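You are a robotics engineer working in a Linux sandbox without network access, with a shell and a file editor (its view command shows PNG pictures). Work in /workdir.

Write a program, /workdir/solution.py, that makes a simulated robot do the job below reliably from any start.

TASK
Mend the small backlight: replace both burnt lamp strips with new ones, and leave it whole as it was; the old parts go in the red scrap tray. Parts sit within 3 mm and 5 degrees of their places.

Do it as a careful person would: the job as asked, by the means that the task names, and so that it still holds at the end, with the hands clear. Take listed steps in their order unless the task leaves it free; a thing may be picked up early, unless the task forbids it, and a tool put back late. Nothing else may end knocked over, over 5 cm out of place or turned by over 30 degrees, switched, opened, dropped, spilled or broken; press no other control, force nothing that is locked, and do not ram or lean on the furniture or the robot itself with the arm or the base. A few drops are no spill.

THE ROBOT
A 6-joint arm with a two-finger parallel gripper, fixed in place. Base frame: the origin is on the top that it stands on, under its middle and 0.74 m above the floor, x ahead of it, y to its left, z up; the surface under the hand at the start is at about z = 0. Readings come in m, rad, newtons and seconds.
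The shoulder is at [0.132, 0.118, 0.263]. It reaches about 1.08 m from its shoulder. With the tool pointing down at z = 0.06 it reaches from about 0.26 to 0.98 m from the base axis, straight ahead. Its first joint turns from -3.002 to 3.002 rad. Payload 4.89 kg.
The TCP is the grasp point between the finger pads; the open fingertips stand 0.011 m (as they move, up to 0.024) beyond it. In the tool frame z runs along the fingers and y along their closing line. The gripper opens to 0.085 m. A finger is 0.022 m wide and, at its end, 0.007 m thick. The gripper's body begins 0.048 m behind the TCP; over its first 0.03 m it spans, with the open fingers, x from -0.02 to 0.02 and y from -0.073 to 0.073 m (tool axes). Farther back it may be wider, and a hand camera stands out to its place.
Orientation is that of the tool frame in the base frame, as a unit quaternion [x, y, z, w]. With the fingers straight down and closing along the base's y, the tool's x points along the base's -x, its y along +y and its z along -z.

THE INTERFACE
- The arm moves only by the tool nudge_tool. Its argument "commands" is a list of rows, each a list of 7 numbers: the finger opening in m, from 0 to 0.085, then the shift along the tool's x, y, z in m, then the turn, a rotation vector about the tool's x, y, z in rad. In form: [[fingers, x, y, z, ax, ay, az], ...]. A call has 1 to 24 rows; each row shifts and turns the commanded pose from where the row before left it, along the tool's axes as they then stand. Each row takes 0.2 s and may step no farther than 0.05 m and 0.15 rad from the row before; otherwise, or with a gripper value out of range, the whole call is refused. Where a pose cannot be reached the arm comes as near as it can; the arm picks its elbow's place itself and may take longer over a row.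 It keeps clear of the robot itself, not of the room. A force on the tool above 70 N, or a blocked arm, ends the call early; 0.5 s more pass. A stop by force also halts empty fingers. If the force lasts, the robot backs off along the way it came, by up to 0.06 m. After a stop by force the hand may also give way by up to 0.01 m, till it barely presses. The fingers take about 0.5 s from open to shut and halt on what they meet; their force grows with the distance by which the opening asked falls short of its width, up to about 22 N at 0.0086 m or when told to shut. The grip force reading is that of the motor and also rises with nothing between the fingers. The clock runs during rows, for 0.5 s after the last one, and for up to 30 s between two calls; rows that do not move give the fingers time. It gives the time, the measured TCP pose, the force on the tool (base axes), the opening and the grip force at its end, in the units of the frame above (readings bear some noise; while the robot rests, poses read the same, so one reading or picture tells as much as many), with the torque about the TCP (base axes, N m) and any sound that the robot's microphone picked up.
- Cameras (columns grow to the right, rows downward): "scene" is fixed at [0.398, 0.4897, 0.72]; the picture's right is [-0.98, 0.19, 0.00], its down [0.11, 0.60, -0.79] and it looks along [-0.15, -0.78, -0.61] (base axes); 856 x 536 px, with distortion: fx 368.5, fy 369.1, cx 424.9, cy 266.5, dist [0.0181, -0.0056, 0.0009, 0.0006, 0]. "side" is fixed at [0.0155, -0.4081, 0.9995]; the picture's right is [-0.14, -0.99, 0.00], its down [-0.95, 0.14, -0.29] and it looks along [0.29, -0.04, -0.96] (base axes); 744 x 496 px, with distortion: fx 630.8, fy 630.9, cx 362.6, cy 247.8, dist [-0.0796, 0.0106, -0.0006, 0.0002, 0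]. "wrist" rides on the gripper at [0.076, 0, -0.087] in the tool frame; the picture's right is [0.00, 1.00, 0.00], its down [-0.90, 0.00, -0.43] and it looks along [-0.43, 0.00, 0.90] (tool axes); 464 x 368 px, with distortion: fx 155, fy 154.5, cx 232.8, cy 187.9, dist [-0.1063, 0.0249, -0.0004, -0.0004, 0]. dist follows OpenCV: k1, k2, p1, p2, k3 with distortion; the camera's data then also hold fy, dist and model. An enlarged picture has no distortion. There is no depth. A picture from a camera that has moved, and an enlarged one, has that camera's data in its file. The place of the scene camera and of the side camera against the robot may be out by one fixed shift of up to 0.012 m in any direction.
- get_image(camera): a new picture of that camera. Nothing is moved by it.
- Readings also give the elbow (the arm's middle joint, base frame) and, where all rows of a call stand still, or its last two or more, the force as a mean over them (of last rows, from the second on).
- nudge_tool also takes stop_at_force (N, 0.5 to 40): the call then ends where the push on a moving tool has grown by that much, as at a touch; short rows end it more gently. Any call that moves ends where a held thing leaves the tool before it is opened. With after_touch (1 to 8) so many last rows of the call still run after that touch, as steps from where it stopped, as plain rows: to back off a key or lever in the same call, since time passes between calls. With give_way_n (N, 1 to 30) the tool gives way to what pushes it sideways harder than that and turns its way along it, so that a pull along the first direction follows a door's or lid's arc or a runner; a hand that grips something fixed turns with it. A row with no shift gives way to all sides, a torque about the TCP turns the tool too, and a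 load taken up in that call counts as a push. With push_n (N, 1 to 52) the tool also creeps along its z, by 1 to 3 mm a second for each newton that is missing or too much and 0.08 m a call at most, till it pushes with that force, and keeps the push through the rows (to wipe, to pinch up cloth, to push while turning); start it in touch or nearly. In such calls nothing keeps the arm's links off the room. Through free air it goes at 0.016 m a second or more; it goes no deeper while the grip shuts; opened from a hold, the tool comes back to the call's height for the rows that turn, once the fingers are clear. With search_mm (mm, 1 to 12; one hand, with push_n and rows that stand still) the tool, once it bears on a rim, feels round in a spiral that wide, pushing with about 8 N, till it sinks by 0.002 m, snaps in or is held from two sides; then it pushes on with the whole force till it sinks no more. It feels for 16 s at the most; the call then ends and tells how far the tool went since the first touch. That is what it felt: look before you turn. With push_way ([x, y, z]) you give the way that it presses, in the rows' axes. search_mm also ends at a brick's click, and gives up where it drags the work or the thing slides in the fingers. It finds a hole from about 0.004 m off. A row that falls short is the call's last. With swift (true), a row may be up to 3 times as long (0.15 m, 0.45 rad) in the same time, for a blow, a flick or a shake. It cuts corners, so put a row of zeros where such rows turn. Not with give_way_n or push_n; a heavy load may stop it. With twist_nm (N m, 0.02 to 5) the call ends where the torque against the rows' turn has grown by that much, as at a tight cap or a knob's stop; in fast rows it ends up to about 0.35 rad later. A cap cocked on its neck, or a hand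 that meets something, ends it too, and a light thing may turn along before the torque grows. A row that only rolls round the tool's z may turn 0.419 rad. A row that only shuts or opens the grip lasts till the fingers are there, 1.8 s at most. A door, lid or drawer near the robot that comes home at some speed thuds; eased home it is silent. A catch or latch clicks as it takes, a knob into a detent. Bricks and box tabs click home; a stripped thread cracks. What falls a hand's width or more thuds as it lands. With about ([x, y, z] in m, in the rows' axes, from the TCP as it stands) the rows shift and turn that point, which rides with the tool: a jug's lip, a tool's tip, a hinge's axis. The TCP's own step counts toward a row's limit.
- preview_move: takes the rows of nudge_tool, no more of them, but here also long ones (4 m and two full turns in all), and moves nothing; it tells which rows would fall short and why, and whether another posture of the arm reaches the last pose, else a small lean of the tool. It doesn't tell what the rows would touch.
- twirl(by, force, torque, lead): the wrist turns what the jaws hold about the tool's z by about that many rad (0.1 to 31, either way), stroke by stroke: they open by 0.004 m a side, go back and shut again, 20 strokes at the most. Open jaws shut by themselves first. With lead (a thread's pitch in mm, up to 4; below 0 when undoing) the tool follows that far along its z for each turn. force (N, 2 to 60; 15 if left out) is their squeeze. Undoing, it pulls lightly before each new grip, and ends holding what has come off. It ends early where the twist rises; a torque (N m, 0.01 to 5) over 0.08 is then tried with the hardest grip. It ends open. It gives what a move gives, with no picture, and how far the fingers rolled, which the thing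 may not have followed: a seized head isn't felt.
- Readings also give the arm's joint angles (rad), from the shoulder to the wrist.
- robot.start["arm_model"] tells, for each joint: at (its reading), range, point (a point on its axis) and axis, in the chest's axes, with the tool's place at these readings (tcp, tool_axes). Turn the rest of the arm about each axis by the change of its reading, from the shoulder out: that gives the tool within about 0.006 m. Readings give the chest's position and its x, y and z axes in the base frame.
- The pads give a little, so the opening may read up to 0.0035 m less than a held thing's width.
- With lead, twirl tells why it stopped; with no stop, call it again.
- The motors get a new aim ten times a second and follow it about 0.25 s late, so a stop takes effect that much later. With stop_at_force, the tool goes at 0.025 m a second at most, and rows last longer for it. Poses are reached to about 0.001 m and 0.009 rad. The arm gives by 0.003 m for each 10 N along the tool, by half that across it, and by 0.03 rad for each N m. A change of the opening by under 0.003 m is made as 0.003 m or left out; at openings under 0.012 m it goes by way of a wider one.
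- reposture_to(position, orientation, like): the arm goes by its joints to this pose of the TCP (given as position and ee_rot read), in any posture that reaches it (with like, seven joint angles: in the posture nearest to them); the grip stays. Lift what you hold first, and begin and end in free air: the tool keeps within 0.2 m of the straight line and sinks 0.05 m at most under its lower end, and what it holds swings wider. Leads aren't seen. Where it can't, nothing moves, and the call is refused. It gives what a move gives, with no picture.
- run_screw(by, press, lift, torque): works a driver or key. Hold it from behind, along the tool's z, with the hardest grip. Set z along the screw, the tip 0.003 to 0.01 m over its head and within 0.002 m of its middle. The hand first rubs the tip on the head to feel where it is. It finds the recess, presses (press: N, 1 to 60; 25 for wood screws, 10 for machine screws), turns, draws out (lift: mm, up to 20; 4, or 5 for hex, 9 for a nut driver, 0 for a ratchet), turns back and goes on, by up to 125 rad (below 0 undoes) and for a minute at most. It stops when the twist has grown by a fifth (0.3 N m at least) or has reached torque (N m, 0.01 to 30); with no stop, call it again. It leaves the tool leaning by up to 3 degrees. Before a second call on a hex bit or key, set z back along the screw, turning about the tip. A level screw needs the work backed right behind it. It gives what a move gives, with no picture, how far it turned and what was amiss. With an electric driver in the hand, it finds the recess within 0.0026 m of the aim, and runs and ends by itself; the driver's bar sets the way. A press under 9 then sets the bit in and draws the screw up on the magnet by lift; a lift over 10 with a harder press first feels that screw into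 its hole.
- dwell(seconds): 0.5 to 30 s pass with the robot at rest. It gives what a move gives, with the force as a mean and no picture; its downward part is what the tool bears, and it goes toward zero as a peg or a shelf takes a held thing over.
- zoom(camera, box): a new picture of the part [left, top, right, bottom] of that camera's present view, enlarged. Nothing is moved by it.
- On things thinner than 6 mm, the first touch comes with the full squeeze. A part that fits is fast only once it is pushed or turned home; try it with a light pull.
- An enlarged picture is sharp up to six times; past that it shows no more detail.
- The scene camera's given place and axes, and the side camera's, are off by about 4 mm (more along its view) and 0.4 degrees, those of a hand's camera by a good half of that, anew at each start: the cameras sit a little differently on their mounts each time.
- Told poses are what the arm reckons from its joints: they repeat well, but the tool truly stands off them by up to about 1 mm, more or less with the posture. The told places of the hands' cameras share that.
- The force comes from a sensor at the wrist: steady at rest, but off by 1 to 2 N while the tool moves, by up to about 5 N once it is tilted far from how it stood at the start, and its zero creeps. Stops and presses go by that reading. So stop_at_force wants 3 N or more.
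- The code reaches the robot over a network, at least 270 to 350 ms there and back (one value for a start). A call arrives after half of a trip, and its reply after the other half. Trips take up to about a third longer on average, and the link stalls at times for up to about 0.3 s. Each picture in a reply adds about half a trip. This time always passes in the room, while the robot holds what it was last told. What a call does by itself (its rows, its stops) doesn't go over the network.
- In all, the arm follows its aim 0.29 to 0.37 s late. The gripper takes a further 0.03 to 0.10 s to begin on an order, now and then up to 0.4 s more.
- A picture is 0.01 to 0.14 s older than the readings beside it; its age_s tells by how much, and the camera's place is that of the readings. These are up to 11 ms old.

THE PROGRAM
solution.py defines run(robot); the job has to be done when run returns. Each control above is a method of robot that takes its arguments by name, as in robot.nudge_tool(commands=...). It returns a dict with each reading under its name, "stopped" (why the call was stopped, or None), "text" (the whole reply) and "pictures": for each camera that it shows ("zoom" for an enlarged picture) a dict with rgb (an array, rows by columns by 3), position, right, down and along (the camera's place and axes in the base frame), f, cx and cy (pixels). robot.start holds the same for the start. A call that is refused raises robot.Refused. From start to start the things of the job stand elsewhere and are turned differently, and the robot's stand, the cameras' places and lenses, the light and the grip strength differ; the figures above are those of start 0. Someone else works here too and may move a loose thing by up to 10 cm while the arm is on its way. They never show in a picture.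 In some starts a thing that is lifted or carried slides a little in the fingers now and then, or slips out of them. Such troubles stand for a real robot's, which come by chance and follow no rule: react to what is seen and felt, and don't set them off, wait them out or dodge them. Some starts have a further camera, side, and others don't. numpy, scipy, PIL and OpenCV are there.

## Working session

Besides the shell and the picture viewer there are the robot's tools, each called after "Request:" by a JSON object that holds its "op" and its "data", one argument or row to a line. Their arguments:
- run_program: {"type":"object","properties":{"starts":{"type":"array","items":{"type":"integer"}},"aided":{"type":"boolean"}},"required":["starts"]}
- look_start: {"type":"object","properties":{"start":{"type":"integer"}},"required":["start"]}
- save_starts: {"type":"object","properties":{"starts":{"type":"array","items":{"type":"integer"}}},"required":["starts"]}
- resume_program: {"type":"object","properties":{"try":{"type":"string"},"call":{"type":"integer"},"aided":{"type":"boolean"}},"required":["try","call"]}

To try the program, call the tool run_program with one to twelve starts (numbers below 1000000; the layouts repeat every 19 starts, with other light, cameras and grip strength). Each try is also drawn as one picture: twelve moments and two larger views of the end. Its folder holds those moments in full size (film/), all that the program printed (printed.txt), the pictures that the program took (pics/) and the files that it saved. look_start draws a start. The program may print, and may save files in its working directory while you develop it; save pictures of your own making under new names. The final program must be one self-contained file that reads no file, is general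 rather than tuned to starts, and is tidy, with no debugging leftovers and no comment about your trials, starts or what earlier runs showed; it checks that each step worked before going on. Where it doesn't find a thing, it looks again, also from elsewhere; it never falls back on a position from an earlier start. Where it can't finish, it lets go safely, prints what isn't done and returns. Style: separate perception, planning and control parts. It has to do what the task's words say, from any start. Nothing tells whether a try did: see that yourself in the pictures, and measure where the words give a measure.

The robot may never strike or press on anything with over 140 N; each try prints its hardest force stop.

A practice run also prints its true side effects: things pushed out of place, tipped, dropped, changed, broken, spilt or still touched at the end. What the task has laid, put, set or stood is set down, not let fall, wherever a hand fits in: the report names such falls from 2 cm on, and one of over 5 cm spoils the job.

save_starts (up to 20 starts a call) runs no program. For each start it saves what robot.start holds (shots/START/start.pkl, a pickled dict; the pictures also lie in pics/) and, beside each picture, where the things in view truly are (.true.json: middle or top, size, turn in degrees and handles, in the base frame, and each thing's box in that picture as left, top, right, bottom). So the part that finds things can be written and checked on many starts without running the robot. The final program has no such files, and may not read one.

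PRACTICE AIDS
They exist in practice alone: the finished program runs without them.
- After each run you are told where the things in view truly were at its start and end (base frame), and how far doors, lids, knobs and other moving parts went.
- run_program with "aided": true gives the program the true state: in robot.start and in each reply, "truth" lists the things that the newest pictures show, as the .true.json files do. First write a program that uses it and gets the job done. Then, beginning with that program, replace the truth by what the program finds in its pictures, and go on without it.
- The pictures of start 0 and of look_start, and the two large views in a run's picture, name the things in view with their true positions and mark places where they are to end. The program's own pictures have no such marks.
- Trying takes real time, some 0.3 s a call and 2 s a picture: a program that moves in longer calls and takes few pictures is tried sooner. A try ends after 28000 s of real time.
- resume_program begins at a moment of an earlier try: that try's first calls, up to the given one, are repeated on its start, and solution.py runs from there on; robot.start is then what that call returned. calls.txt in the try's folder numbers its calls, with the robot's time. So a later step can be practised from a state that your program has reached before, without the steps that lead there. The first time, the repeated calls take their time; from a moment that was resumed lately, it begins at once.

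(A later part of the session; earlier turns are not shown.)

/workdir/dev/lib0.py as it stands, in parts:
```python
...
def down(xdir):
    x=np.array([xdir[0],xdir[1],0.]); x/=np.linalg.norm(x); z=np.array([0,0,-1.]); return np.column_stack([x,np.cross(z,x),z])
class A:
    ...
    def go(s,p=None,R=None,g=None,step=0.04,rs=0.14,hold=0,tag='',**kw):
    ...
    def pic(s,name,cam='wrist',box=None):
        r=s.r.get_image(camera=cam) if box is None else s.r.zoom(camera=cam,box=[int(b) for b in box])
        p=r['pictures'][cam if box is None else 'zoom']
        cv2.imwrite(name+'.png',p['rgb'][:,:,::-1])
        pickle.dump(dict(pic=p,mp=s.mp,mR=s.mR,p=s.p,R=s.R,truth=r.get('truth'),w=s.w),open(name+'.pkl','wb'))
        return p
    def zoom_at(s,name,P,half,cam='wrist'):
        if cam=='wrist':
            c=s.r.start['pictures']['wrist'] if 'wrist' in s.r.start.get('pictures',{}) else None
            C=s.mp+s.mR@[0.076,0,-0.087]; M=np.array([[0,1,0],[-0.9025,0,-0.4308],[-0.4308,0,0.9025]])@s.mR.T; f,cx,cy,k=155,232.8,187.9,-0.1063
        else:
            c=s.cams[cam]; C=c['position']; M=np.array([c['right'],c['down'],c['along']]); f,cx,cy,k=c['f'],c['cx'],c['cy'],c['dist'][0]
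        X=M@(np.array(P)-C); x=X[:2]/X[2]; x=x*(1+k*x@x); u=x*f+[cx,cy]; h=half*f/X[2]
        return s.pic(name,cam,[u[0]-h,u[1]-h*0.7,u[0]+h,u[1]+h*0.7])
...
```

```bash
cd /workdir; cat > tmp/mont.py <<'EOF'
import cv2,numpy as np,sys
# mont.py cols width files...
cols=int(sys.argv[1]); W=int(sys.argv[2]); ims=[]
for f in sys.argv[3:]:
    im=cv2.imread(f if f.endswith('.png') else f+'.png'); h=int(im.shape[0]*W/im.shape[1])
    im=cv2.resize(im,(W,h),interpolation=cv2.INTER_AREA if W<im.shape[1] else cv2.INTER_CUBIC); cv2.putText(im,f.split('/')[-1][:28],(4,16),0,0.5,(0,255,255),1); ims.append(im)
rows=[]
for i in range(0,len(ims),cols):
    r=ims[i:i+cols]; H=max(x.shape[0] for x in r)
    r=[np.pad(x,((0,H-x.shape[0]),(0,0),(0,0))) for x in r]+[np.zeros((H,W,3),np.uint8)]*(cols-len(r))
    rows.append(np.hstack(r))
cv2.imwrite('/workdir/tmp/m.png',np.vstack(rows))
EOF
cd runs/004_start18; head -6 printed.txt; python3 ../../tmp/mont.py 4 464 w0 w1 z1 z2 w2 z3 s3 s4 z5 s5 w3 z7
```

```text
over       t=1.8 cmd=[ 0.292 -0.37   0.2  ] err=[-0.3  0.2 -0.3] rot=[ 0.004 -0.004 -0.002] F=[0.5 0.  0. ] T=[0.01, 0.09, 0.01] w=0.0299 gf=0.0 stop=None {}
low        t=4.3 cmd=[ 0.292 -0.37   0.08 ] err=[-0.1  0.5  0.5] rot=[ 0.    -0.002 -0.002] F=[ 0.3 -0.1  0.4] T=[0.03, 0.04, 0.02] w=0.0299 gf=0.1 stop=None {'mean force': [0.48, -0.7, -0.09]}
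peg        t=7.6 cmd=[ 0.236 -0.37   0.07 ] err=[-0.3  0.4  0. ] rot=[ 0.    -0.004 -0.002] F=[ 0.5 -0.1  0. ] T=[0.03, 0.07, 0.02] w=0.0299 gf=0.0 stop=None {'mean force': [-0.05, 0.08, -0.09]}
peg        t=9.6 cmd=[ 0.236 -0.37   0.05 ] err=[0.2 0.3 0.3] rot=[ 0.    -0.004 -0.002] F=[ 0.1 -0.3  0.4] T=[0.05, 0.02, 0.02] w=0.0299 gf=0.0 stop=None {'mean force': [0.4, -0.04, 0.22]}
peg        t=12.8 cmd=[ 0.236 -0.37   0.042] err=[-0.1  0.2  0.1] rot=[ 0.    -0.004 -0.002] F=[ 0.5 -0.1  0.3] T=[0.02, 0.08, 0.01] w=0.0299 gf=0.1 stop=None {'mean force': [0.41, -0.22, 0.27]}
shut       t=14.6 cmd=[ 0.236 -0.37   0.042] err=[-0.1  0.2  0.1] rot=[ 0.    -0.002 -0.002] F=[ 0.4 -0.3  0.6] T=[0.03, 0.06, 0.01] w=0.018 gf=29.0 stop=None {'mean force': [0.4, -0.27, 0.48], 'heard': 'pop'}
```

View /workdir/tmp/m.png

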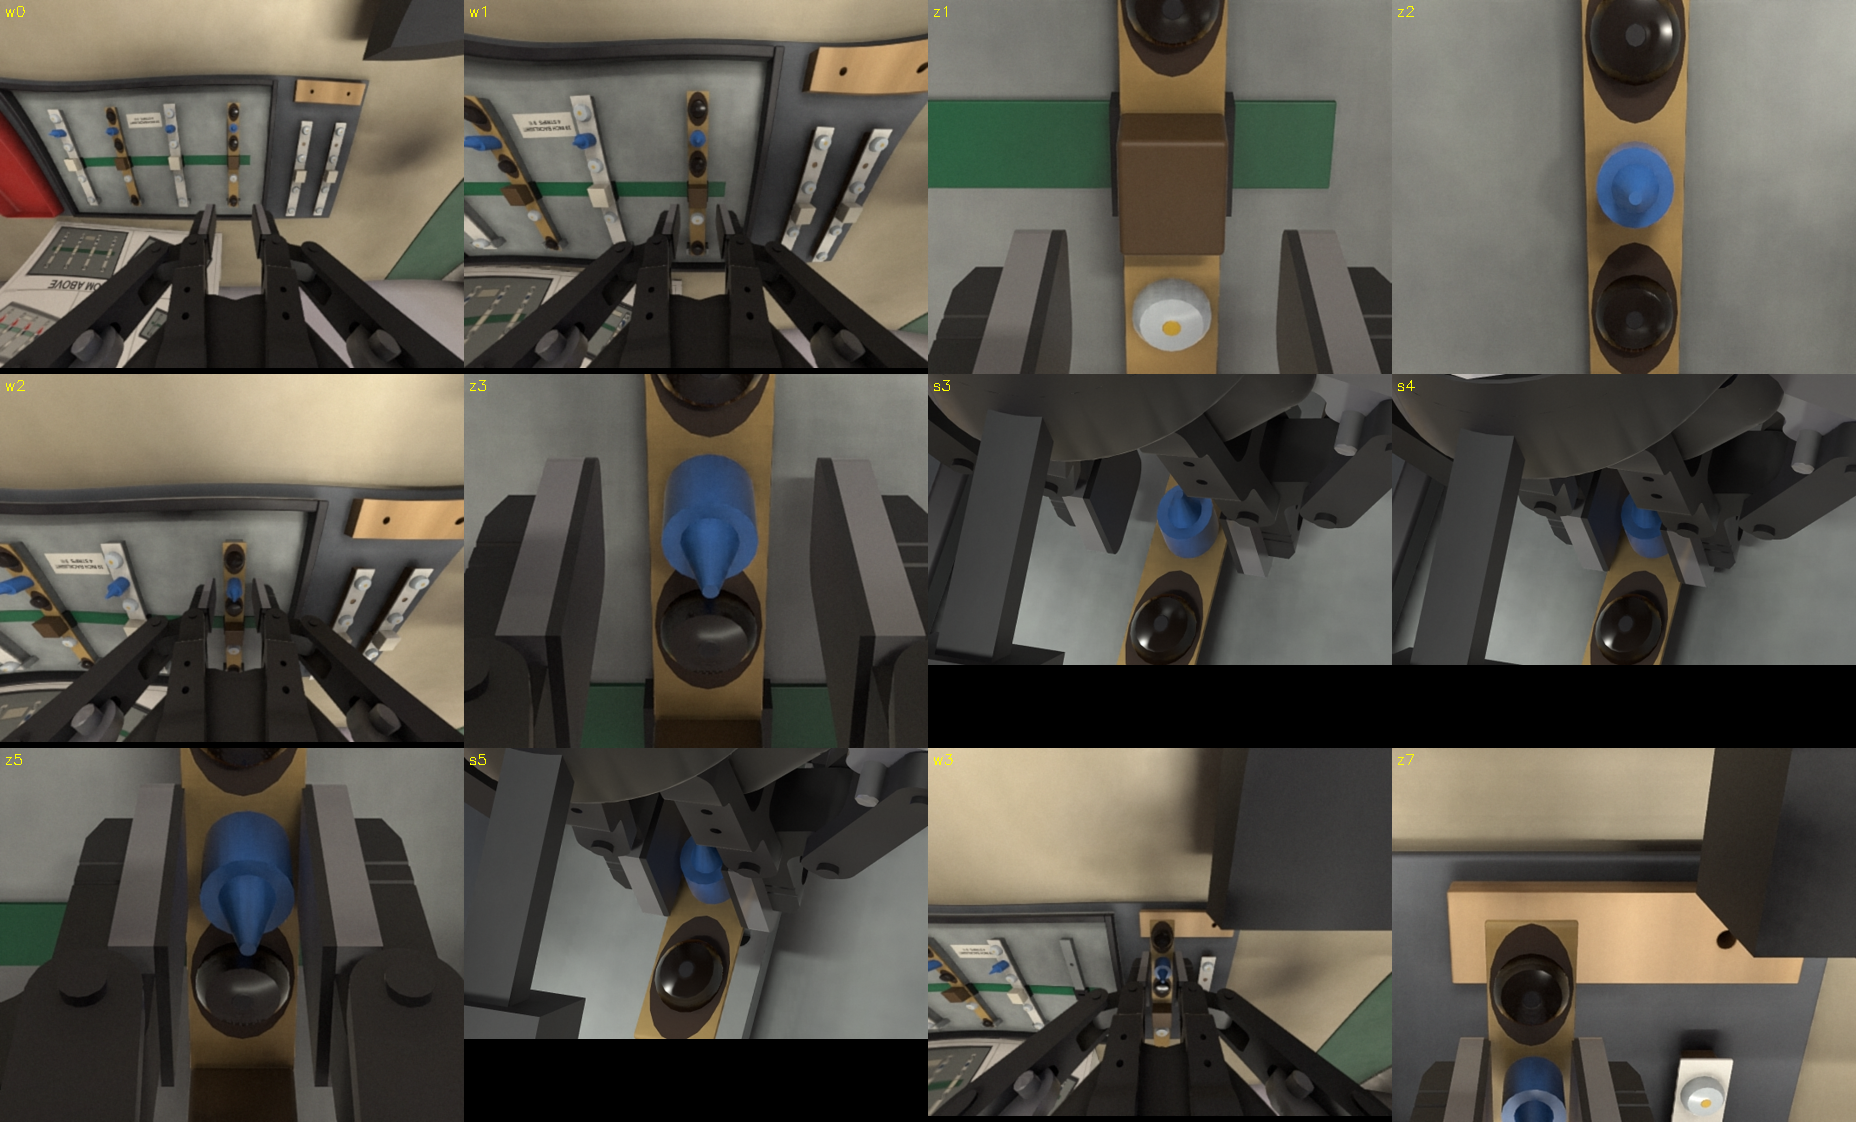

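```bash
cd /workdir; cat > dev/e2.py <<'EOF'
def run(robot):
    a=A(robot); a.cams=robot.start['pictures']
    T=robot.start['truth']
    odd=[t for t in T if t['name']=='white lamp strip' and t['tilt']>45]
    if odd:
        t=odd[0]; c=np.array(t['centre']); print(t)
        for k,(dx,h) in enumerate([((-1,0),0.10),((0,-1),0.10),((-1,-1),0.07),((0,-1),0.06)]):
            R=down(dx)
            a.go([*a.p[:2],0.2]); a.go([*c[:2],0.2],R,g=0.085); a.go(c+[0,0,h]-R[:,0]*(0.03 if k==3 else 0),hold=2)
            a.zoom_at(f'o{k}',c,0.11); a.zoom_at(f'p{k}',c,0.03)
        a.zoom_at('s',c,0.1,'scene')
        return
    R=down([-1,0])
    a.go([0.236,-0.37,0.20],R,g=0.03,tag='over')
    a.go([0.236,-0.37,0.07],tag='peg',hold=2)
    a.go([0.236,-0.37,0.0475],tag='peg',hold=2,step=0.01)
    a.go(g=0.0,tag='shut',hold=2)
    a.zoom_at('z4',[0.236,-0.37,0.03],0.03)
    for i in range(6):
        a.go(a.p+[0,0,0.002],tag='pull',hold=2)
    a.go(a.p+[0,0,0.03],tag='up',hold=2)
    a.zoom_at('z5',a.p-[0,0,0.02],0.03)
    a.zoom_at('s5',a.p-[0,0,0.03],0.05,'scene')
    a.go([0.292,-0.37,0.08],hold=2)
    a.zoom_at('z6',[0.236,-0.37,0.02],0.03)
    a.go([0.25,-0.24,0.10],tag='block',hold=2)
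    a.pic('w3')
    a.zoom_at('z7',[0.18,-0.22,0.02],0.07)
    a.go([0.25,-0.30,0.10],down([-1,1]),tag='block',hold=2)
    a.pic('w4')
    a.zoom_at('z8',[0.18,-0.22,0.02],0.07)
    a.go([0.20,-0.25,0.10],down([0,-1]),tag='block',hold=2)
    a.pic('w5')
    a.zoom_at('z9',[0.18,-0.22,0.02],0.07)
EOF
cat dev/lib0.py dev/e2.py > solution.py
```

```text
(no output)
```

Request:
{"op": "run_program", "data": {
  "starts": [18,1,6],
  "aided": true
}}

```text
start 18: the program ran to its end; ended at 35 s after 25 calls; force stops 0; side effects: backlight peg1 is still touched; picture: runs/005_start18/film.png
truly, at the start (base frame, m): white lamp strip middle [0.317, -0.19, 0.022], turned -90.0 degrees; spacer peg middle [0.236, -0.37, 0.03], turned -90.0 degrees; white lamp strip middle [0.292, -0.47, 0.025], turned -90.0 degrees; spacer peg middle [0.236, -0.47, 0.03], turned -90.0 degrees; white lamp strip middle [0.317, -0.25, 0.022], turned -90.0 degrees; spacer peg middle [0.236, -0.57, 0.03], turned -90.0 degrees; white lamp strip middle [0.292, -0.67, 0.025], turned -90.0 degrees; spacer peg middle [0.236, -0.67, 0.03], turned -90.0 degrees; burnt lamp strip middle [0.292, -0.37, 0.025], turned -90.0 degrees; burnt lamp strip middle [0.292, -0.57, 0.025], turned -90.0 degrees; scrap tray top [0.292, -0.825, 0.012], turned -90.0 degrees; backlight pan middle [0.292, -0.52, 0.017], turned -90.0 degrees; grey job board middle [0.292, -0.525, 0.01], turned -90.0 degrees; leaflet middle [0.554, -0.612, 0.133], turned -93.0 degrees
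truly, at the end (base frame, m): white lamp strip middle [0.317, -0.19, 0.022], turned -90.0 degrees; spacer peg middle [0.202, -0.252, 0.082], turned -3.0 degrees; white lamp strip middle [0.292, -0.47, 0.025], turned -90.0 degrees; spacer peg middle [0.236, -0.47, 0.03], turned -90.0 degrees; white lamp strip middle [0.317, -0.25, 0.022], turned -90.0 degrees; spacer peg middle [0.236, -0.57, 0.03], turned -90.0 degrees; white lamp strip middle [0.292, -0.67, 0.025], turned -90.0 degrees; spacer peg middle [0.236, -0.67, 0.03], turned -90.0 degrees; burnt lamp strip middle [0.292, -0.37, 0.025], turned -90.0 degrees; burnt lamp strip middle [0.292, -0.57, 0.025], turned -90.0 degrees; scrap tray top [0.292, -0.825, 0.012], turned -90.0 degrees; grey job board middle [0.292, -0.525, 0.01], turned -90.0 degrees; backlight pan middle [0.292, -0.52, 0.017], turned -90.0 degrees
1  0.2  0.2] rot=[ 0.002 -0.002 -0.002] F=[ 0.2 -0.5  0.6] T=[0.09, 0.02, 0.02] w=0.0299 gf=0.2 stop=None {'mean force': [0.19, -0.31, 0.34]}
shut       t=7.9 cmd=[ 0.236  -0.37    0.0475] err=[-0.1  0.4  0.2] rot=[ 0.002 -0.002 -0.002] F=[0.  0.9 0.5] T=[0.04, 0.0, 0.02] w=0.013 gf=28.1 stop=None {'mean force': [0.13, 0.56, 0.73]}
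pull       t=10.0 cmd=[ 0.236  -0.37    0.0495] err=[-0.1  0.5 -1.7] rot=[ 0.002 -0.002 -0.002] F=[ 0.1 -0.5 -5.5] T=[0.02, 0.0, 0.02] w=0.013 gf=29.0 stop=None {'mean force': [0.23, -0.64, -5.52]}
pull       t=11.5 cmd=[ 0.236  -0.37    0.0515] err=[ 0.   0.4 -1.4] rot=[ 0.002 -0.002 -0.002] F=[ 0.3  0.1 -6. ] T=[0.01, 0.05, 0.01] w=0.013 gf=29.5 stop=None {'mean force': [0.02, 0.15, -6.07]}
pull       t=13.1 cmd=[ 0.236  -0.37    0.0535] err=[ 0.   0.3 -0.2] rot=[ 0.002 -0.002 -0.002] F=[ 0.2  0.2 -1.3] T=[0.07, 0.02, 0.01] w=0.013 gf=28.9 stop=None {'mean force': [0.11, 0.5, -2.01]}
pull       t=14.6 cmd=[ 0.236  -0.37    0.0555] err=[-0.1  0.4  0.2] rot=[ 0.002 -0.002 -0.002] F=[-0.2  0.   0.4] T=[0.03, -0.02, -0.01] w=0.013 gf=28.7 stop=None {'mean force': [0.13, -0.01, 0.4], 'heard': 'pop'}
pull       t=16.2 cmd=[ 0.236  -0.37    0.0575] err=[0.1 0.5 0.1] rot=[ 0.002 -0.002 -0.002] F=[ 0.1 -0.3 -0.9] T=[0.06, 0.01, 0.0] w=0.013 gf=28.6 stop=None {'mean force': [0.31, -0.12, -0.65]}
pull       t=17.8 cmd=[ 0.236  -0.37    0.0595] err=[-0.1  0.4 -0. ] rot=[ 0.002 -0.002 -0.002] F=[ 0.3 -0.1 -0.5] T=[0.01, 0.04, -0.01] w=0.013 gf=28.6 stop=None {'mean force': [0.32, 0.01, -0.64]}
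up         t=19.3 cmd=[ 0.236  -0.37    0.0895] err=[0.  0.4 0.6] rot=[ 0.002 -0.002 -0.002] F=[ 1.  -0.2 -0.3] T=[0.02, 0.14, 0.0] w=0.013 gf=28.8 stop=None {'mean force': [0.25, 0.27, -0.15]}
           t=22.1 cmd=[ 0.292 -0.37   0.08 ] err=[ 0.1  0.1 -0.1] rot=[ 0.002 -0.002 -0.002] F=[ 0.4 -0.5  0. ] T=[0.06, 0.07, 0.0] w=0.013 gf=28.1 stop=None {'mean force': [0.6, -0.27, -0.01]}
block      t=24.8 cmd=[ 0.25 -0.24  0.1 ] err=[ 0.4  0.2 -0.4] rot=[ 0.002 -0.002 -0.002] F=[ 0.   0.  -0.1] T=[0.01, -0.02, 0.0] w=0.013 gf=28.6 stop=None {'mean force': [0.06, 0.4, -0.06]}
block      t=28.4 cmd=[ 0.25 -0.3   0.1 ] err=[ 0.2  0.  -0.3] rot=[-0.0026 -0.0011  0.004 ] F=[0.2 0.  0.3] T=[0.0, 0.05, 0.0] w=0.013 gf=29.1 stop=None {'mean force': [0.29, 0.09, 0.13]}
block      t=34.2 cmd=[ 0.2  -0.25  0.1 ] err=[ 1.7 -1.3 -0.2] rot=[-0.0014  0.0042 -0.0481] F=[ 0.5 -0.2 -0.1] T=[0.03, 0.07, 0.01] w=0.013 gf=29.1 stop=None {'mean force': [0.55, -0.35, -0.18]}

start 1: the program ran to its end; ended at 32 s after 21 calls; force stops 0; side effects: none; picture: runs/005_start1/film.png
truly, at the start (base frame, m): white lamp strip middle [0.292, -0.125, 0.01], turned 104.0 degrees; spacer peg middle [0.136, -0.37, 0.03], turned -90.0 degrees; white lamp strip middle [0.192, -0.47, 0.025], turned -90.0 degrees; spacer peg middle [0.136, -0.47, 0.03], turned -90.0 degrees; white lamp strip middle [0.217, -0.25, 0.022], turned -90.0 degrees; spacer peg middle [0.136, -0.57, 0.03], turned -90.0 degrees; white lamp strip middle [0.192, -0.67, 0.025], turned -90.0 degrees; spacer peg middle [0.136, -0.67, 0.03], turned -90.0 degrees; burnt lamp strip middle [0.192, -0.37, 0.025], turned -90.0 degrees; burnt lamp strip middle [0.192, -0.57, 0.025], turned -90.0 degrees; scrap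 tray top [0.192, -0.825, 0.012], turned -90.0 degrees; backlight pan middle [0.192, -0.52, 0.017], turned -90.0 degrees; grey job board middle [0.192, -0.525, 0.01], turned -90.0 degrees
truly, at the end (base frame, m): white lamp strip middle [0.292, -0.125, 0.01], turned 104.0 degrees; spacer peg middle [0.136, -0.37, 0.03], turned -90.0 degrees; white lamp strip middle [0.192, -0.47, 0.025], turned -90.0 degrees; spacer peg middle [0.136, -0.47, 0.03], turned -90.0 degrees; white lamp strip middle [0.217, -0.25, 0.022], turned -90.0 degrees; spacer peg middle [0.136, -0.57, 0.03], turned -90.0 degrees; white lamp strip middle [0.192, -0.67, 0.025], turned -90.0 degrees; spacer peg middle [0.136, -0.67, 0.03], turned -90.0 degrees; burnt lamp strip middle [0.192, -0.37, 0.025], turned -90.0 degrees; burnt lamp strip middle [0.192, -0.57, 0.025], turned -90.0 degrees; scrap tray top [0.192, -0.825, 0.012], turned -90.0 degrees; grey remote control middle [0.15, 0.234, 0.009], turned -86.0 degrees; grey job board middle [0.192, -0.525, 0.01], turned -90.0 degrees
{'name': 'white lamp strip', 'centre': [0.292, -0.125, 0.01], 'size': [0.018, 0.186, 0.02], 'yaw': 104.0, 'tilt': 180, 'foot_top_z': [-0.001, 0.021]}
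           t=1.3 cmd=[-0.0279 -0.56    0.2   ] err=[-0.3  0.1 52.5] rot=[ 0.    -0.002  0.   ] F=[0.2 0.2 0.3] T=[-0.02, 0.03, 0.0] w=0.0851 gf=0.1 stop=None {'out of reach, approached as far as the arm can': "row 2 (row 2: the arm would meet the robot's body; short by 0.014 m and 0.0 rad)"}
           t=5.2 cmd=[ 0.292 -0.125  0.2  ] err=[-1.7  1.  52.6] rot=[-0.002  0.002  0.   ] F=[ 0.3  0.3 -0.3] T=[-0.04, 0.05, 0.0] w=0.0851 gf=0.0 stop=None {}
           t=7.3 cmd=[ 0.292 -0.125  0.11 ] err=[-1.1  0.4 52.9] rot=[ 0.    -0.002  0.   ] F=[0.2 0.1 0.4] T=[-0.01, 0.04, 0.0] w=0.0851 gf=0.1 stop=None {'mean force': [0.48, -0.71, -0.06]}
           t=10.3 cmd=[ 0.292 -0.125  0.2  ] err=[-0.9  0.3 52.6] rot=[-0.002 -0.002  0.   ] F=[ 0.2  0.1 -0.7] T=[0.0, 0.02, -0.01] w=0.0851 gf=0.0 stop=None {}
           t=13.7 cmd=[ 0.292 -0.125  0.2  ] err=[-0.7  0.2 52.4] rot=[0.     0.0028 0.0014] F=[ 0.2 -0.1 -0.9] T=[0.01, 0.02, -0.01] w=0.0851 gf=0.0 stop=None {}
           t=15.8 cmd=[ 0.292 -0.125  0.11 ] err=[-1.   0.5 52.6] rot=[0.     0.0028 0.    ] F=[0.  0.1 0.4] T=[0.0, -0.01, 0.0] w=0.0851 gf=0.1 stop=None {'mean force': [0.65, -0.48, -0.14]}
           t=18.6 cmd=[ 0.292 -0.125  0.2  ] err=[-0.7  0.2 52.4] rot=[-0.0028  0.      0.    ] F=[ 0.6  0.4 -0.4] T=[-0.04, 0.09, 0.0] w=0.0851 gf=0.0 stop=None {}
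           t=20.9 cmd=[ 0.292 -0.125  0.2  ] err=[-0.7  0.2 52.3] rot=[ 0.0008 -0.0018  0.0005] F=[ 0.4  0.5 -0.5] T=[-0.05, 0.06, -0.01] w=0.0851 gf=0.1 stop=None {}
           t=23.0 cmd=[ 0.292 -0.125  0.08 ] err=[-0.9  0.2 52.5] rot=[ 0.0008 -0.0018  0.0031] F=[0.  0.3 0.3] T=[-0.05, 0.0, 0.01] w=0.0851 gf=0.0 stop=None {'mean force': [0.73, -0.33, -0.06]}
           t=25.9 cmd=[ 0.292 -0.125  0.2  ] err=[-0.8  0.5 52.4] rot=[-0.0018 -0.0008  0.0031] F=[ 0.4  0.5 -0.4] T=[-0.07, 0.05, -0.01] w=0.0851 gf=0.0 stop=None {}
           t=28.1 cmd=[ 0.292 -0.125  0.2  ] err=[-0.6  0.4 52.4] rot=[ 0.      0.0028 -0.0028] F=[ 0.2 -0.1 -0.7] T=[0.01, 0.04, -0.01] w=0.0851 gf=0.1 stop=None {}
           t=30.0 cmd=[ 0.292 -0.095  0.07 ] err=[-0.3 -0.5 56.9] rot=[ 0.      0.0028 -0.0028] F=[ 0.3 -0.3  0.3] T=[0.05, 0.04, 0.01] w=0.0851 gf=0.1 stop=None {'out of reach, approached as far as the arm can': "row 4 (row 4: the arm would meet the robot's body; short by 0.004 m and 0.0 rad)"}

start 6: the program ran to its end; ended at 30 s after 21 calls; force stops 0; side effects: none; picture: runs/005_start6/film.png
truly, at the start (base frame, m): white lamp strip middle [0.338, -0.144, 0.015], turned 142.0 degrees; spacer peg middle [0.236, -0.37, 0.03], turned -90.0 degrees; white lamp strip middle [0.292, -0.47, 0.025], turned -90.0 degrees; spacer peg middle [0.236, -0.47, 0.03], turned -90.0 degrees; white lamp strip middle [0.395, -0.277, 0.017], turned -107.0 degrees; spacer peg middle [0.236, -0.57, 0.03], turned -90.0 degrees; white lamp strip middle [0.292, -0.67, 0.025], turned -90.0 degrees; spacer peg middle [0.236, -0.67, 0.03], turned -90.0 degrees; burnt lamp strip middle [0.292, -0.37, 0.025], turned -90.0 degrees; burnt lamp strip middle [0.292, -0.57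, 0.025], turned -90.0 degrees; scrap tray top [0.292, -0.825, 0.012], turned -90.0 degrees; backlight pan middle [0.292, -0.52, 0.017], turned -90.0 degrees; grey job board middle [0.292, -0.525, 0.01], turned -90.0 degrees; leaflet middle [0.565, -0.563, 0.133], turned -91.0 degrees
truly, at the end (base frame, m): white lamp strip middle [0.338, -0.144, 0.015], turned 142.0 degrees; spacer peg middle [0.236, -0.37, 0.03], turned -90.0 degrees; white lamp strip middle [0.292, -0.47, 0.025], turned -90.0 degrees; spacer peg middle [0.236, -0.47, 0.03], turned -90.0 degrees; white lamp strip middle [0.395, -0.277, 0.017], turned -107.0 degrees; spacer peg middle [0.236, -0.57, 0.03], turned -90.0 degrees; white lamp strip middle [0.292, -0.67, 0.025], turned -90.0 degrees; spacer peg middle [0.236, -0.67, 0.03], turned -90.0 degrees; burnt lamp strip middle [0.292, -0.37, 0.025], turned -90.0 degrees; burnt lamp strip middle [0.292, -0.57, 0.025], turned -90.0 degrees; scrap tray top [0.292, -0.825, 0.012], turned -90.0 degrees; grey job board middle [0.292, -0.525, 0.01], turned -90.0 degrees; backlight pan middle [0.292, -0.52, 0.017], turned -90.0 degrees; leaflet middle [0.565, -0.563, 0.133], turned -91.0 degrees
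{'name': 'white lamp strip', 'centre': [0.395, -0.277, 0.017], 'size': [0.018, 0.186, 0.02], 'yaw': -107.0, 'tilt': 90, 'foot_top_z': [0.008, 0.026]}
           t=1.5 cmd=[ 0.3356 -0.4579  0.2   ] err=[ 0.1  0.2 -0.1] rot=[0.002 0.    0.   ] F=[-0.4  0.3  0.2] T=[-0.04, -0.06, 0.01] w=0.0851 gf=0.0 stop=None {}
           t=3.6 cmd=[ 0.395 -0.277  0.2  ] err=[0.4 1.  0.4] rot=[-0.004  0.     0.002] F=[-0.3  0.3  0.3] T=[-0.03, -0.06, 0.0] w=0.0851 gf=0.0 stop=None {}
           t=5.7 cmd=[ 0.395 -0.277  0.117] err=[0.2 1.  0.2] rot=[0.    0.    0.002] F=[-0.3  0.1  0.1] T=[-0.02, -0.03, 0.0] w=0.0851 gf=0.1 stop=None {'mean force': [0.11, -0.15, 0.0]}
           t=8.6 cmd=[ 0.395 -0.277  0.2  ] err=[0.6 0.4 0.3] rot=[ 0.    -0.002  0.002] F=[ 0.  -0.2 -0.2] T=[0.02, 0.0, 0.0] w=0.0851 gf=0.1 stop=None {}
           t=12.0 cmd=[ 0.395 -0.277  0.2  ] err=[ 0.2  0.3 -0.2] rot=[ 0.0014  0.0014 -0.0028] F=[-0.1  0.4 -0.2] T=[-0.06, -0.01, 0.01] w=0.0851 gf=0.1 stop=None {}
           t=14.0 cmd=[ 0.395 -0.277  0.117] err=[ 0.   0.2 -0.3] rot=[ 0.0014  0.0014 -0.0057] F=[0.  0.1 0.9] T=[-0.01, 0.02, -0.01] w=0.0851 gf=0.0 stop=None {'mean force': [0.32, -0.32, 0.43]}
           t=16.8 cmd=[ 0.395 -0.277  0.2  ] err=[0.  0.4 0.7] rot=[ 0.      0.     -0.0057] F=[ 0.  -0.1  0. ] T=[0.0, 0.02, 0.0] w=0.0851 gf=0.2 stop=None {}
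           t=19.0 cmd=[ 0.395 -0.277  0.2  ] err=[0.1 0.3 0.2] rot=[0.0018 0.0008 0.0005] F=[-0.1 -0.2 -0.3] T=[0.03, -0.01, 0.0] w=0.0851 gf=0.1 stop=None {}
           t=21.1 cmd=[ 0.395 -0.277  0.087] err=[0.3 0.4 0.2] rot=[ 0.0026 -0.0011  0.0023] F=[-0.6 -0.1  0.4] T=[0.01, -0.08, 0.0] w=0.0851 gf=0.1 stop=None {'mean force': [0.11, -0.54, 0.06]}
           t=23.9 cmd=[ 0.395 -0.277  0.2  ] err=[0.  0.5 0.9] rot=[ 0.0008 -0.0018  0.0031] F=[-0.1  0.  -0.5] T=[0.01, -0.01, -0.01] w=0.0851 gf=0.2 stop=None {}
           t=26.2 cmd=[ 0.395 -0.277  0.2  ] err=[0.2 0.4 0.4] rot=[ 0.0014  0.0014 -0.0014] F=[ 0.2  0.1 -0.3] T=[0.0, 0.03, 0.01] w=0.0851 gf=0.1 stop=None {}
           t=28.4 cmd=[ 0.395 -0.247  0.077] err=[-0.4  0.9  0.4] rot=[ 0.0014  0.0014 -0.0028] F=[0.1 0.1 0.7] T=[-0.01, 0.03, 0.0] w=0.0851 gf=0.0 stop=None {'mean force': [0.29, -0.1, 0.23]}
```

```bash
cd /workdir/runs; python3 ../tmp/mont.py 4 464 005_start18/{z5,s5,z6,w3,w5,z9} 005_start1/{o0,o1,p0,p1,p2,s} 005_start6/{o0,p0,p2,p3}
```

```text
(no output)
```

View /workdir/tmp/m.png

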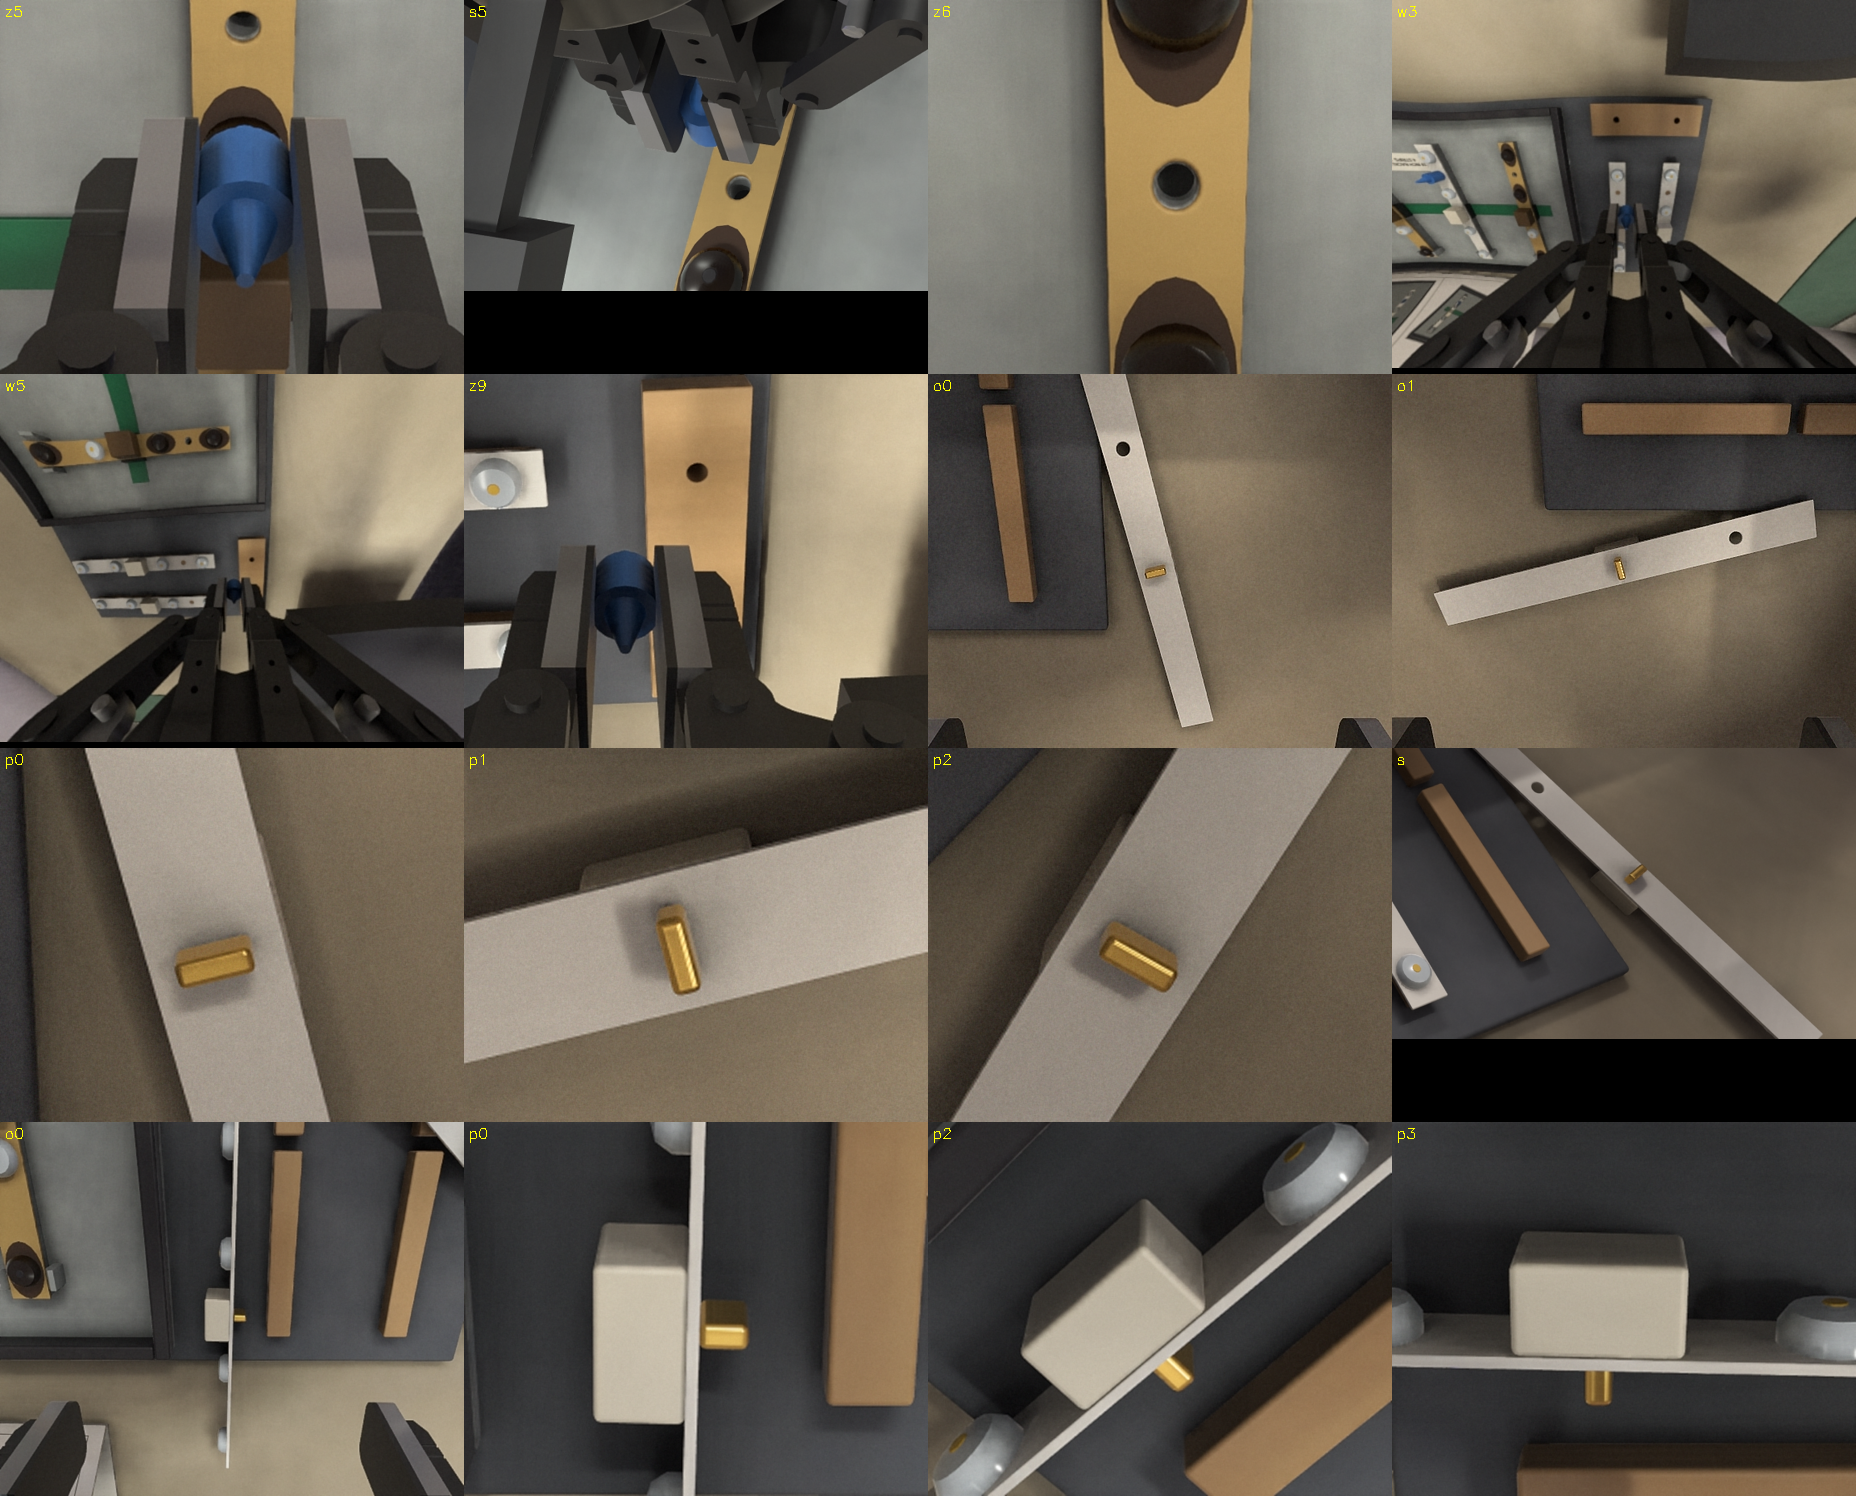

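```bash
cd /workdir; cat > dev/e3.py <<'EOF'
def rows_to(p0,R0,way,g=0.03):
    rows=[]
    for p,R in way:
        rows.append([g,*map(float,R0.T@(np.array(p)-p0)),*map(float,Rot.from_matrix(R0.T@R).as_rotvec())]); p0,R0=np.array(p,float),R
    return rows
def run(robot):
    a=A(robot); out=open('log.txt','w')
    def prev(way):
        try:
            r=robot.preview_move(commands=rows_to(a.p,a.R,way))
        except robot.Refused as e:
            return 'REFUSED '+str(e)
        return r['text'].replace('\n',' | ')
    R=a.R
    print(a.p,a.q,file=out)
    print(prev([(a.p-[0,0,0.2],R)]),file=out)
    a.go([0.3,-0.4,0.3])
    a.go([0.3,-0.4,0.2])
    for p in [(0.083,-0.25,0.05),(0.083,-0.19,0.05),(0.183,-0.25,0.05),(0.183,-0.19,0.05),(0.183,-0.20,0.05),(0.136,-0.37,0.045),(0.192,-0.37,0.045),(0.192,-0.825,0.045),(0.217,-0.25,0.04),(0.292,-0.125,0.03),(0.175,-0.292,0.04),(0.0,-0.5,0.1),(0.86,-0.32,0.03),(0.33,-0.091,0.03),(0.25,0.04,0.05)]:
        for ang in range(0,360,45):
            Rz=down([np.cos(np.radians(ang)),np.sin(np.radians(ang))])
            # go round the way that the wrist joint allows
            d=(180-ang+180)%360-180
            if d<-100: d+=360
            Rm=a.R@Rot.from_rotvec([0,0,np.radians(d/2)]).as_matrix()
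            print(p,ang,prev([(a.p,Rm),(a.p,Rz),((p[0],p[1],0.2),Rz),(p,Rz)]),file=out)
    out.close()
EOF
cat dev/lib0.py dev/e3.py > solution.py
```

```text
(no output)
```

Request:
{"op": "run_program", "data": {
  "starts": [1]
}}

```text
start 1: the program ran to its end; ended at 55 s after 123 calls; force stops 0; side effects: none; picture: runs/006_start1/film.png
truly, at the start (base frame, m): white lamp strip middle [0.292, -0.125, 0.01], turned 104.0 degrees; spacer peg middle [0.136, -0.37, 0.03], turned -90.0 degrees; white lamp strip middle [0.192, -0.47, 0.025], turned -90.0 degrees; spacer peg middle [0.136, -0.47, 0.03], turned -90.0 degrees; white lamp strip middle [0.217, -0.25, 0.022], turned -90.0 degrees; spacer peg middle [0.136, -0.57, 0.03], turned -90.0 degrees; white lamp strip middle [0.192, -0.67, 0.025], turned -90.0 degrees; spacer peg middle [0.136, -0.67, 0.03], turned -90.0 degrees; burnt lamp strip middle [0.192, -0.37, 0.025], turned -90.0 degrees; burnt lamp strip middle [0.192, -0.57, 0.025], turned -90.0 degrees; scrap tray top [0.192, -0.825, 0.012], turned -90.0 degrees; backlight pan middle [0.192, -0.52, 0.017], turned -90.0 degrees; grey job board middle [0.192, -0.525, 0.01], turned -90.0 degrees
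truly, at the end (base frame, m): white lamp strip middle [0.292, -0.125, 0.01], turned 104.0 degrees; spacer peg middle [0.136, -0.37, 0.03], turned -90.0 degrees; white lamp strip middle [0.192, -0.47, 0.025], turned -90.0 degrees; spacer peg middle [0.136, -0.47, 0.03], turned -90.0 degrees; white lamp strip middle [0.217, -0.25, 0.022], turned -90.0 degrees; spacer peg middle [0.136, -0.57, 0.03], turned -90.0 degrees; white lamp strip middle [0.192, -0.67, 0.025], turned -90.0 degrees; spacer peg middle [0.136, -0.67, 0.03], turned -90.0 degrees; burnt lamp strip middle [0.192, -0.37, 0.025], turned -90.0 degrees; burnt lamp strip middle [0.192, -0.57, 0.025], turned -90.0 degrees; scrap tray top [0.192, -0.825, 0.012], turned -90.0 degrees; backlight pan middle [0.192, -0.52, 0.017], turned -90.0 degrees; grey job board middle [0.192, -0.525, 0.01], turned -90.0 degrees; leaflet middle [0.481, -0.583, 0.133], turned -89.0 degrees
           t=3.3 cmd=[ 0.3 -0.4  0.3] err=[0.5 0.3 0.1] rot=[0.    0.002 0.   ] F=[-0.1  0.1 -0.1] T=[-0.02, -0.03, 0.0] w=0.0851 gf=0.1 stop=None {}
           t=5.0 cmd=[ 0.3 -0.4  0.2] err=[-0.3  0.1  0. ] rot=[ 0.002 -0.002  0.   ] F=[0.  0.5 0.5] T=[-0.08, 0.01, 0.0] w=0.0851 gf=0.0 stop=None {}
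```

```bash
cd /workdir/runs/006_start1; head -4 log.txt; python3 - <<'EOF'
import re
L=open('log.txt').read().split('\n')[2:]
last=None
for l in L:
    if not l: continue
    m=re.match(r'(\(.*?\)) (\d+) (.*)',l)
    t=m[3]
    s='ok' if ('every row' in t or 'all rows' in t) and 'short' not in t else re.sub(r'the arm would |the arm ','',t)[:60]
    rr=re.findall(r'row (\d+): ([^;)]*)[^)]*?short by ([\d.]+) m and ([\d.]+)',t)
    if rr: s=';'.join(f'{a}:{b[-12:]}:{c}/{d}' for a,b,c,d in rr[-1:])
    if m[1]!=last: print('\n',m[1],end=' '); last=m[1]
    print(m[2],s[:36],end=' | ')
EOF
```

```text
[-0.0279 -0.56    0.315 ] [-1.967  0.187  0.     1.705  1.892  1.569 -1.965]
would fall short: row 1 (row 1: the arm would meet the robot's body; short by 0.138 m and 0.0 rad; no clear posture reaches the last pose from here; it does with the tool turned by [0.0, 0.262, 0.0] rad about the base axes)
(0.083, -0.25, 0.05) 0 would fall short: row 4 (row 4: the arm would meet the robot's body; short by 0.075 m and 0.0 rad; no clear posture reaches the last pose from here)
(0.083, -0.25, 0.05) 45 would fall short: row 4 (row 4: the arm would meet the robot's body; short by 0.075 m and 0.0 rad; no clear posture reaches the last pose from here)

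 (0.083, -0.25, 0.05) 0 4:robot's body:0.075/0.0 | 45 4:robot's body:0.075/0.0 | 90 4:robot's body:0.075/0.0 | 135 4:robot's body:0.075/0.0 | 180 4:robot's body:0.075/0.0 | 225 4:robot's body:0.075/0.0 | 270 would fall short: row 3, 4 (row 3: j | 315 4:robot's body:0.075/0.0 | 
 (0.083, -0.19, 0.05) 0 3:robot's body:0.015/0.0 | 45 3:robot's body:0.032/0.0 | 90 3:robot's body:0.023/0.0 | 135 3:robot's body:0.024/0.0 | 180 3:robot's body:0.015/0.0 | 225 3:robot's body:0.006/0.0 | 270 would fall short: row 3, 4 (row 3: j | 315 3:robot's body:0.024/0.0 | 
 (0.183, -0.25, 0.05) 0 ok | 45 4:robot's body:0.065/0.0 | 90 ok | 135 ok | 180 ok | 225 4:robot's body:0.065/0.0 | 270 would fall short: row 3, 4 (row 3: j | 315 ok | 
 (0.183, -0.19, 0.05) 0 4:robot's body:0.103/0.0 | 45 4:robot's body:0.103/0.0 | 90 4:robot's body:0.131/0.0 | 135 4:robot's body:0.103/0.0 | 180 4:robot's body:0.103/0.0 | 225 4:robot's body:0.103/0.0 | 270 would fall short: row 3, 4 (row 3: j | 315 4:robot's body:0.103/0.0 | 
 (0.183, -0.2, 0.05) 0 4:robot's body:0.094/0.0 | 45 4:robot's body:0.094/0.0 | 90 4:robot's body:0.094/0.0 | 135 4:robot's body:0.094/0.0 | 180 4:robot's body:0.094/0.0 | 225 4:robot's body:0.094/0.0 | 270 would fall short: row 3, 4 (row 3: j | 315 4:robot's body:0.094/0.0 | 
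 (0.136, -0.37, 0.045) 0 ok | 45 ok | 90 ok | 135 ok | 180 ok | 225 ok | 270 would fall short: row 3, 4 (row 3: j | 315 ok | 
 (0.192, -0.37, 0.045) 0 ok | 45 ok | 90 ok | 135 ok | 180 ok | 225 ok | 270 would fall short: row 3, 4 (row 3: j | 315 ok | 
 (0.192, -0.825, 0.045) 0 ok | 45 ok | 90 ok | 135 ok | 180 ok | 225 ok | 270 would fall short: row 3, 4 (row 3: j | 315 ok | 
 (0.217, -0.25, 0.04) 0 ok | 45 ok | 90 ok | 135 ok | 180 ok | 225 ok | 270 ok | 315 ok | 
 (0.292, -0.125, 0.03) 0 4:robot's body:0.074/0.0 | 45 4:robot's body:0.074/0.0 | 90 4:robot's body:0.074/0.0 | 135 4:robot's body:0.074/0.0 | 180 4:robot's body:0.074/0.0 | 225 4:robot's body:0.074/0.0 | 270 4:robot's body:0.074/0.0 | 315 4:robot's body:0.074/0.0 | 
 (0.175, -0.292, 0.04) 0 ok | 45 ok | 90 ok | 135 ok | 180 ok | 225 ok | 270 would fall short: row 3, 4 (row 3: j | 315 ok | 
 (0.0, -0.5, 0.1) 0 4:robot's body:0.044/0.0 | 45 4:robot's body:0.044/0.0 | 90 4:robot's body:0.044/0.0 | 135 4:robot's body:0.044/0.0 | 180 4:robot's body:0.044/0.0 | 225 4:robot's body:0.044/0.0 | 270 would fall short: row 3, 4 (row 3: j | 315 4:robot's body:0.044/0.0 | 
 (0.86, -0.32, 0.03) 0 ok | 45 ok | 90 ok | 135 ok | 180 ok | 225 ok | 270 ok | 315 would fall short: row 3, 4 (row 3: j | 
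 (0.33, -0.091, 0.03) 0 ok | 45 ok | 90 ok | 135 ok | 180 ok | 225 ok | 270 ok | 315 would fall short: row 3, 4 (row 3: j | 
 (0.25, 0.04, 0.05) 0 4:robot's body:0.145/0.0 | 45 3:robot's body:0.105/0.0 | 90 3:robot's body:0.077/0.0 | 135 3:robot's body:0.121/0.0 | 180 3:robot's body:0.035/0.0 | 225 3:robot's body:0.105/0.0 | 270 3:robot's body:0.037/0.0 | 315 would fall short: row 3, 4 (row 3: j | 
```

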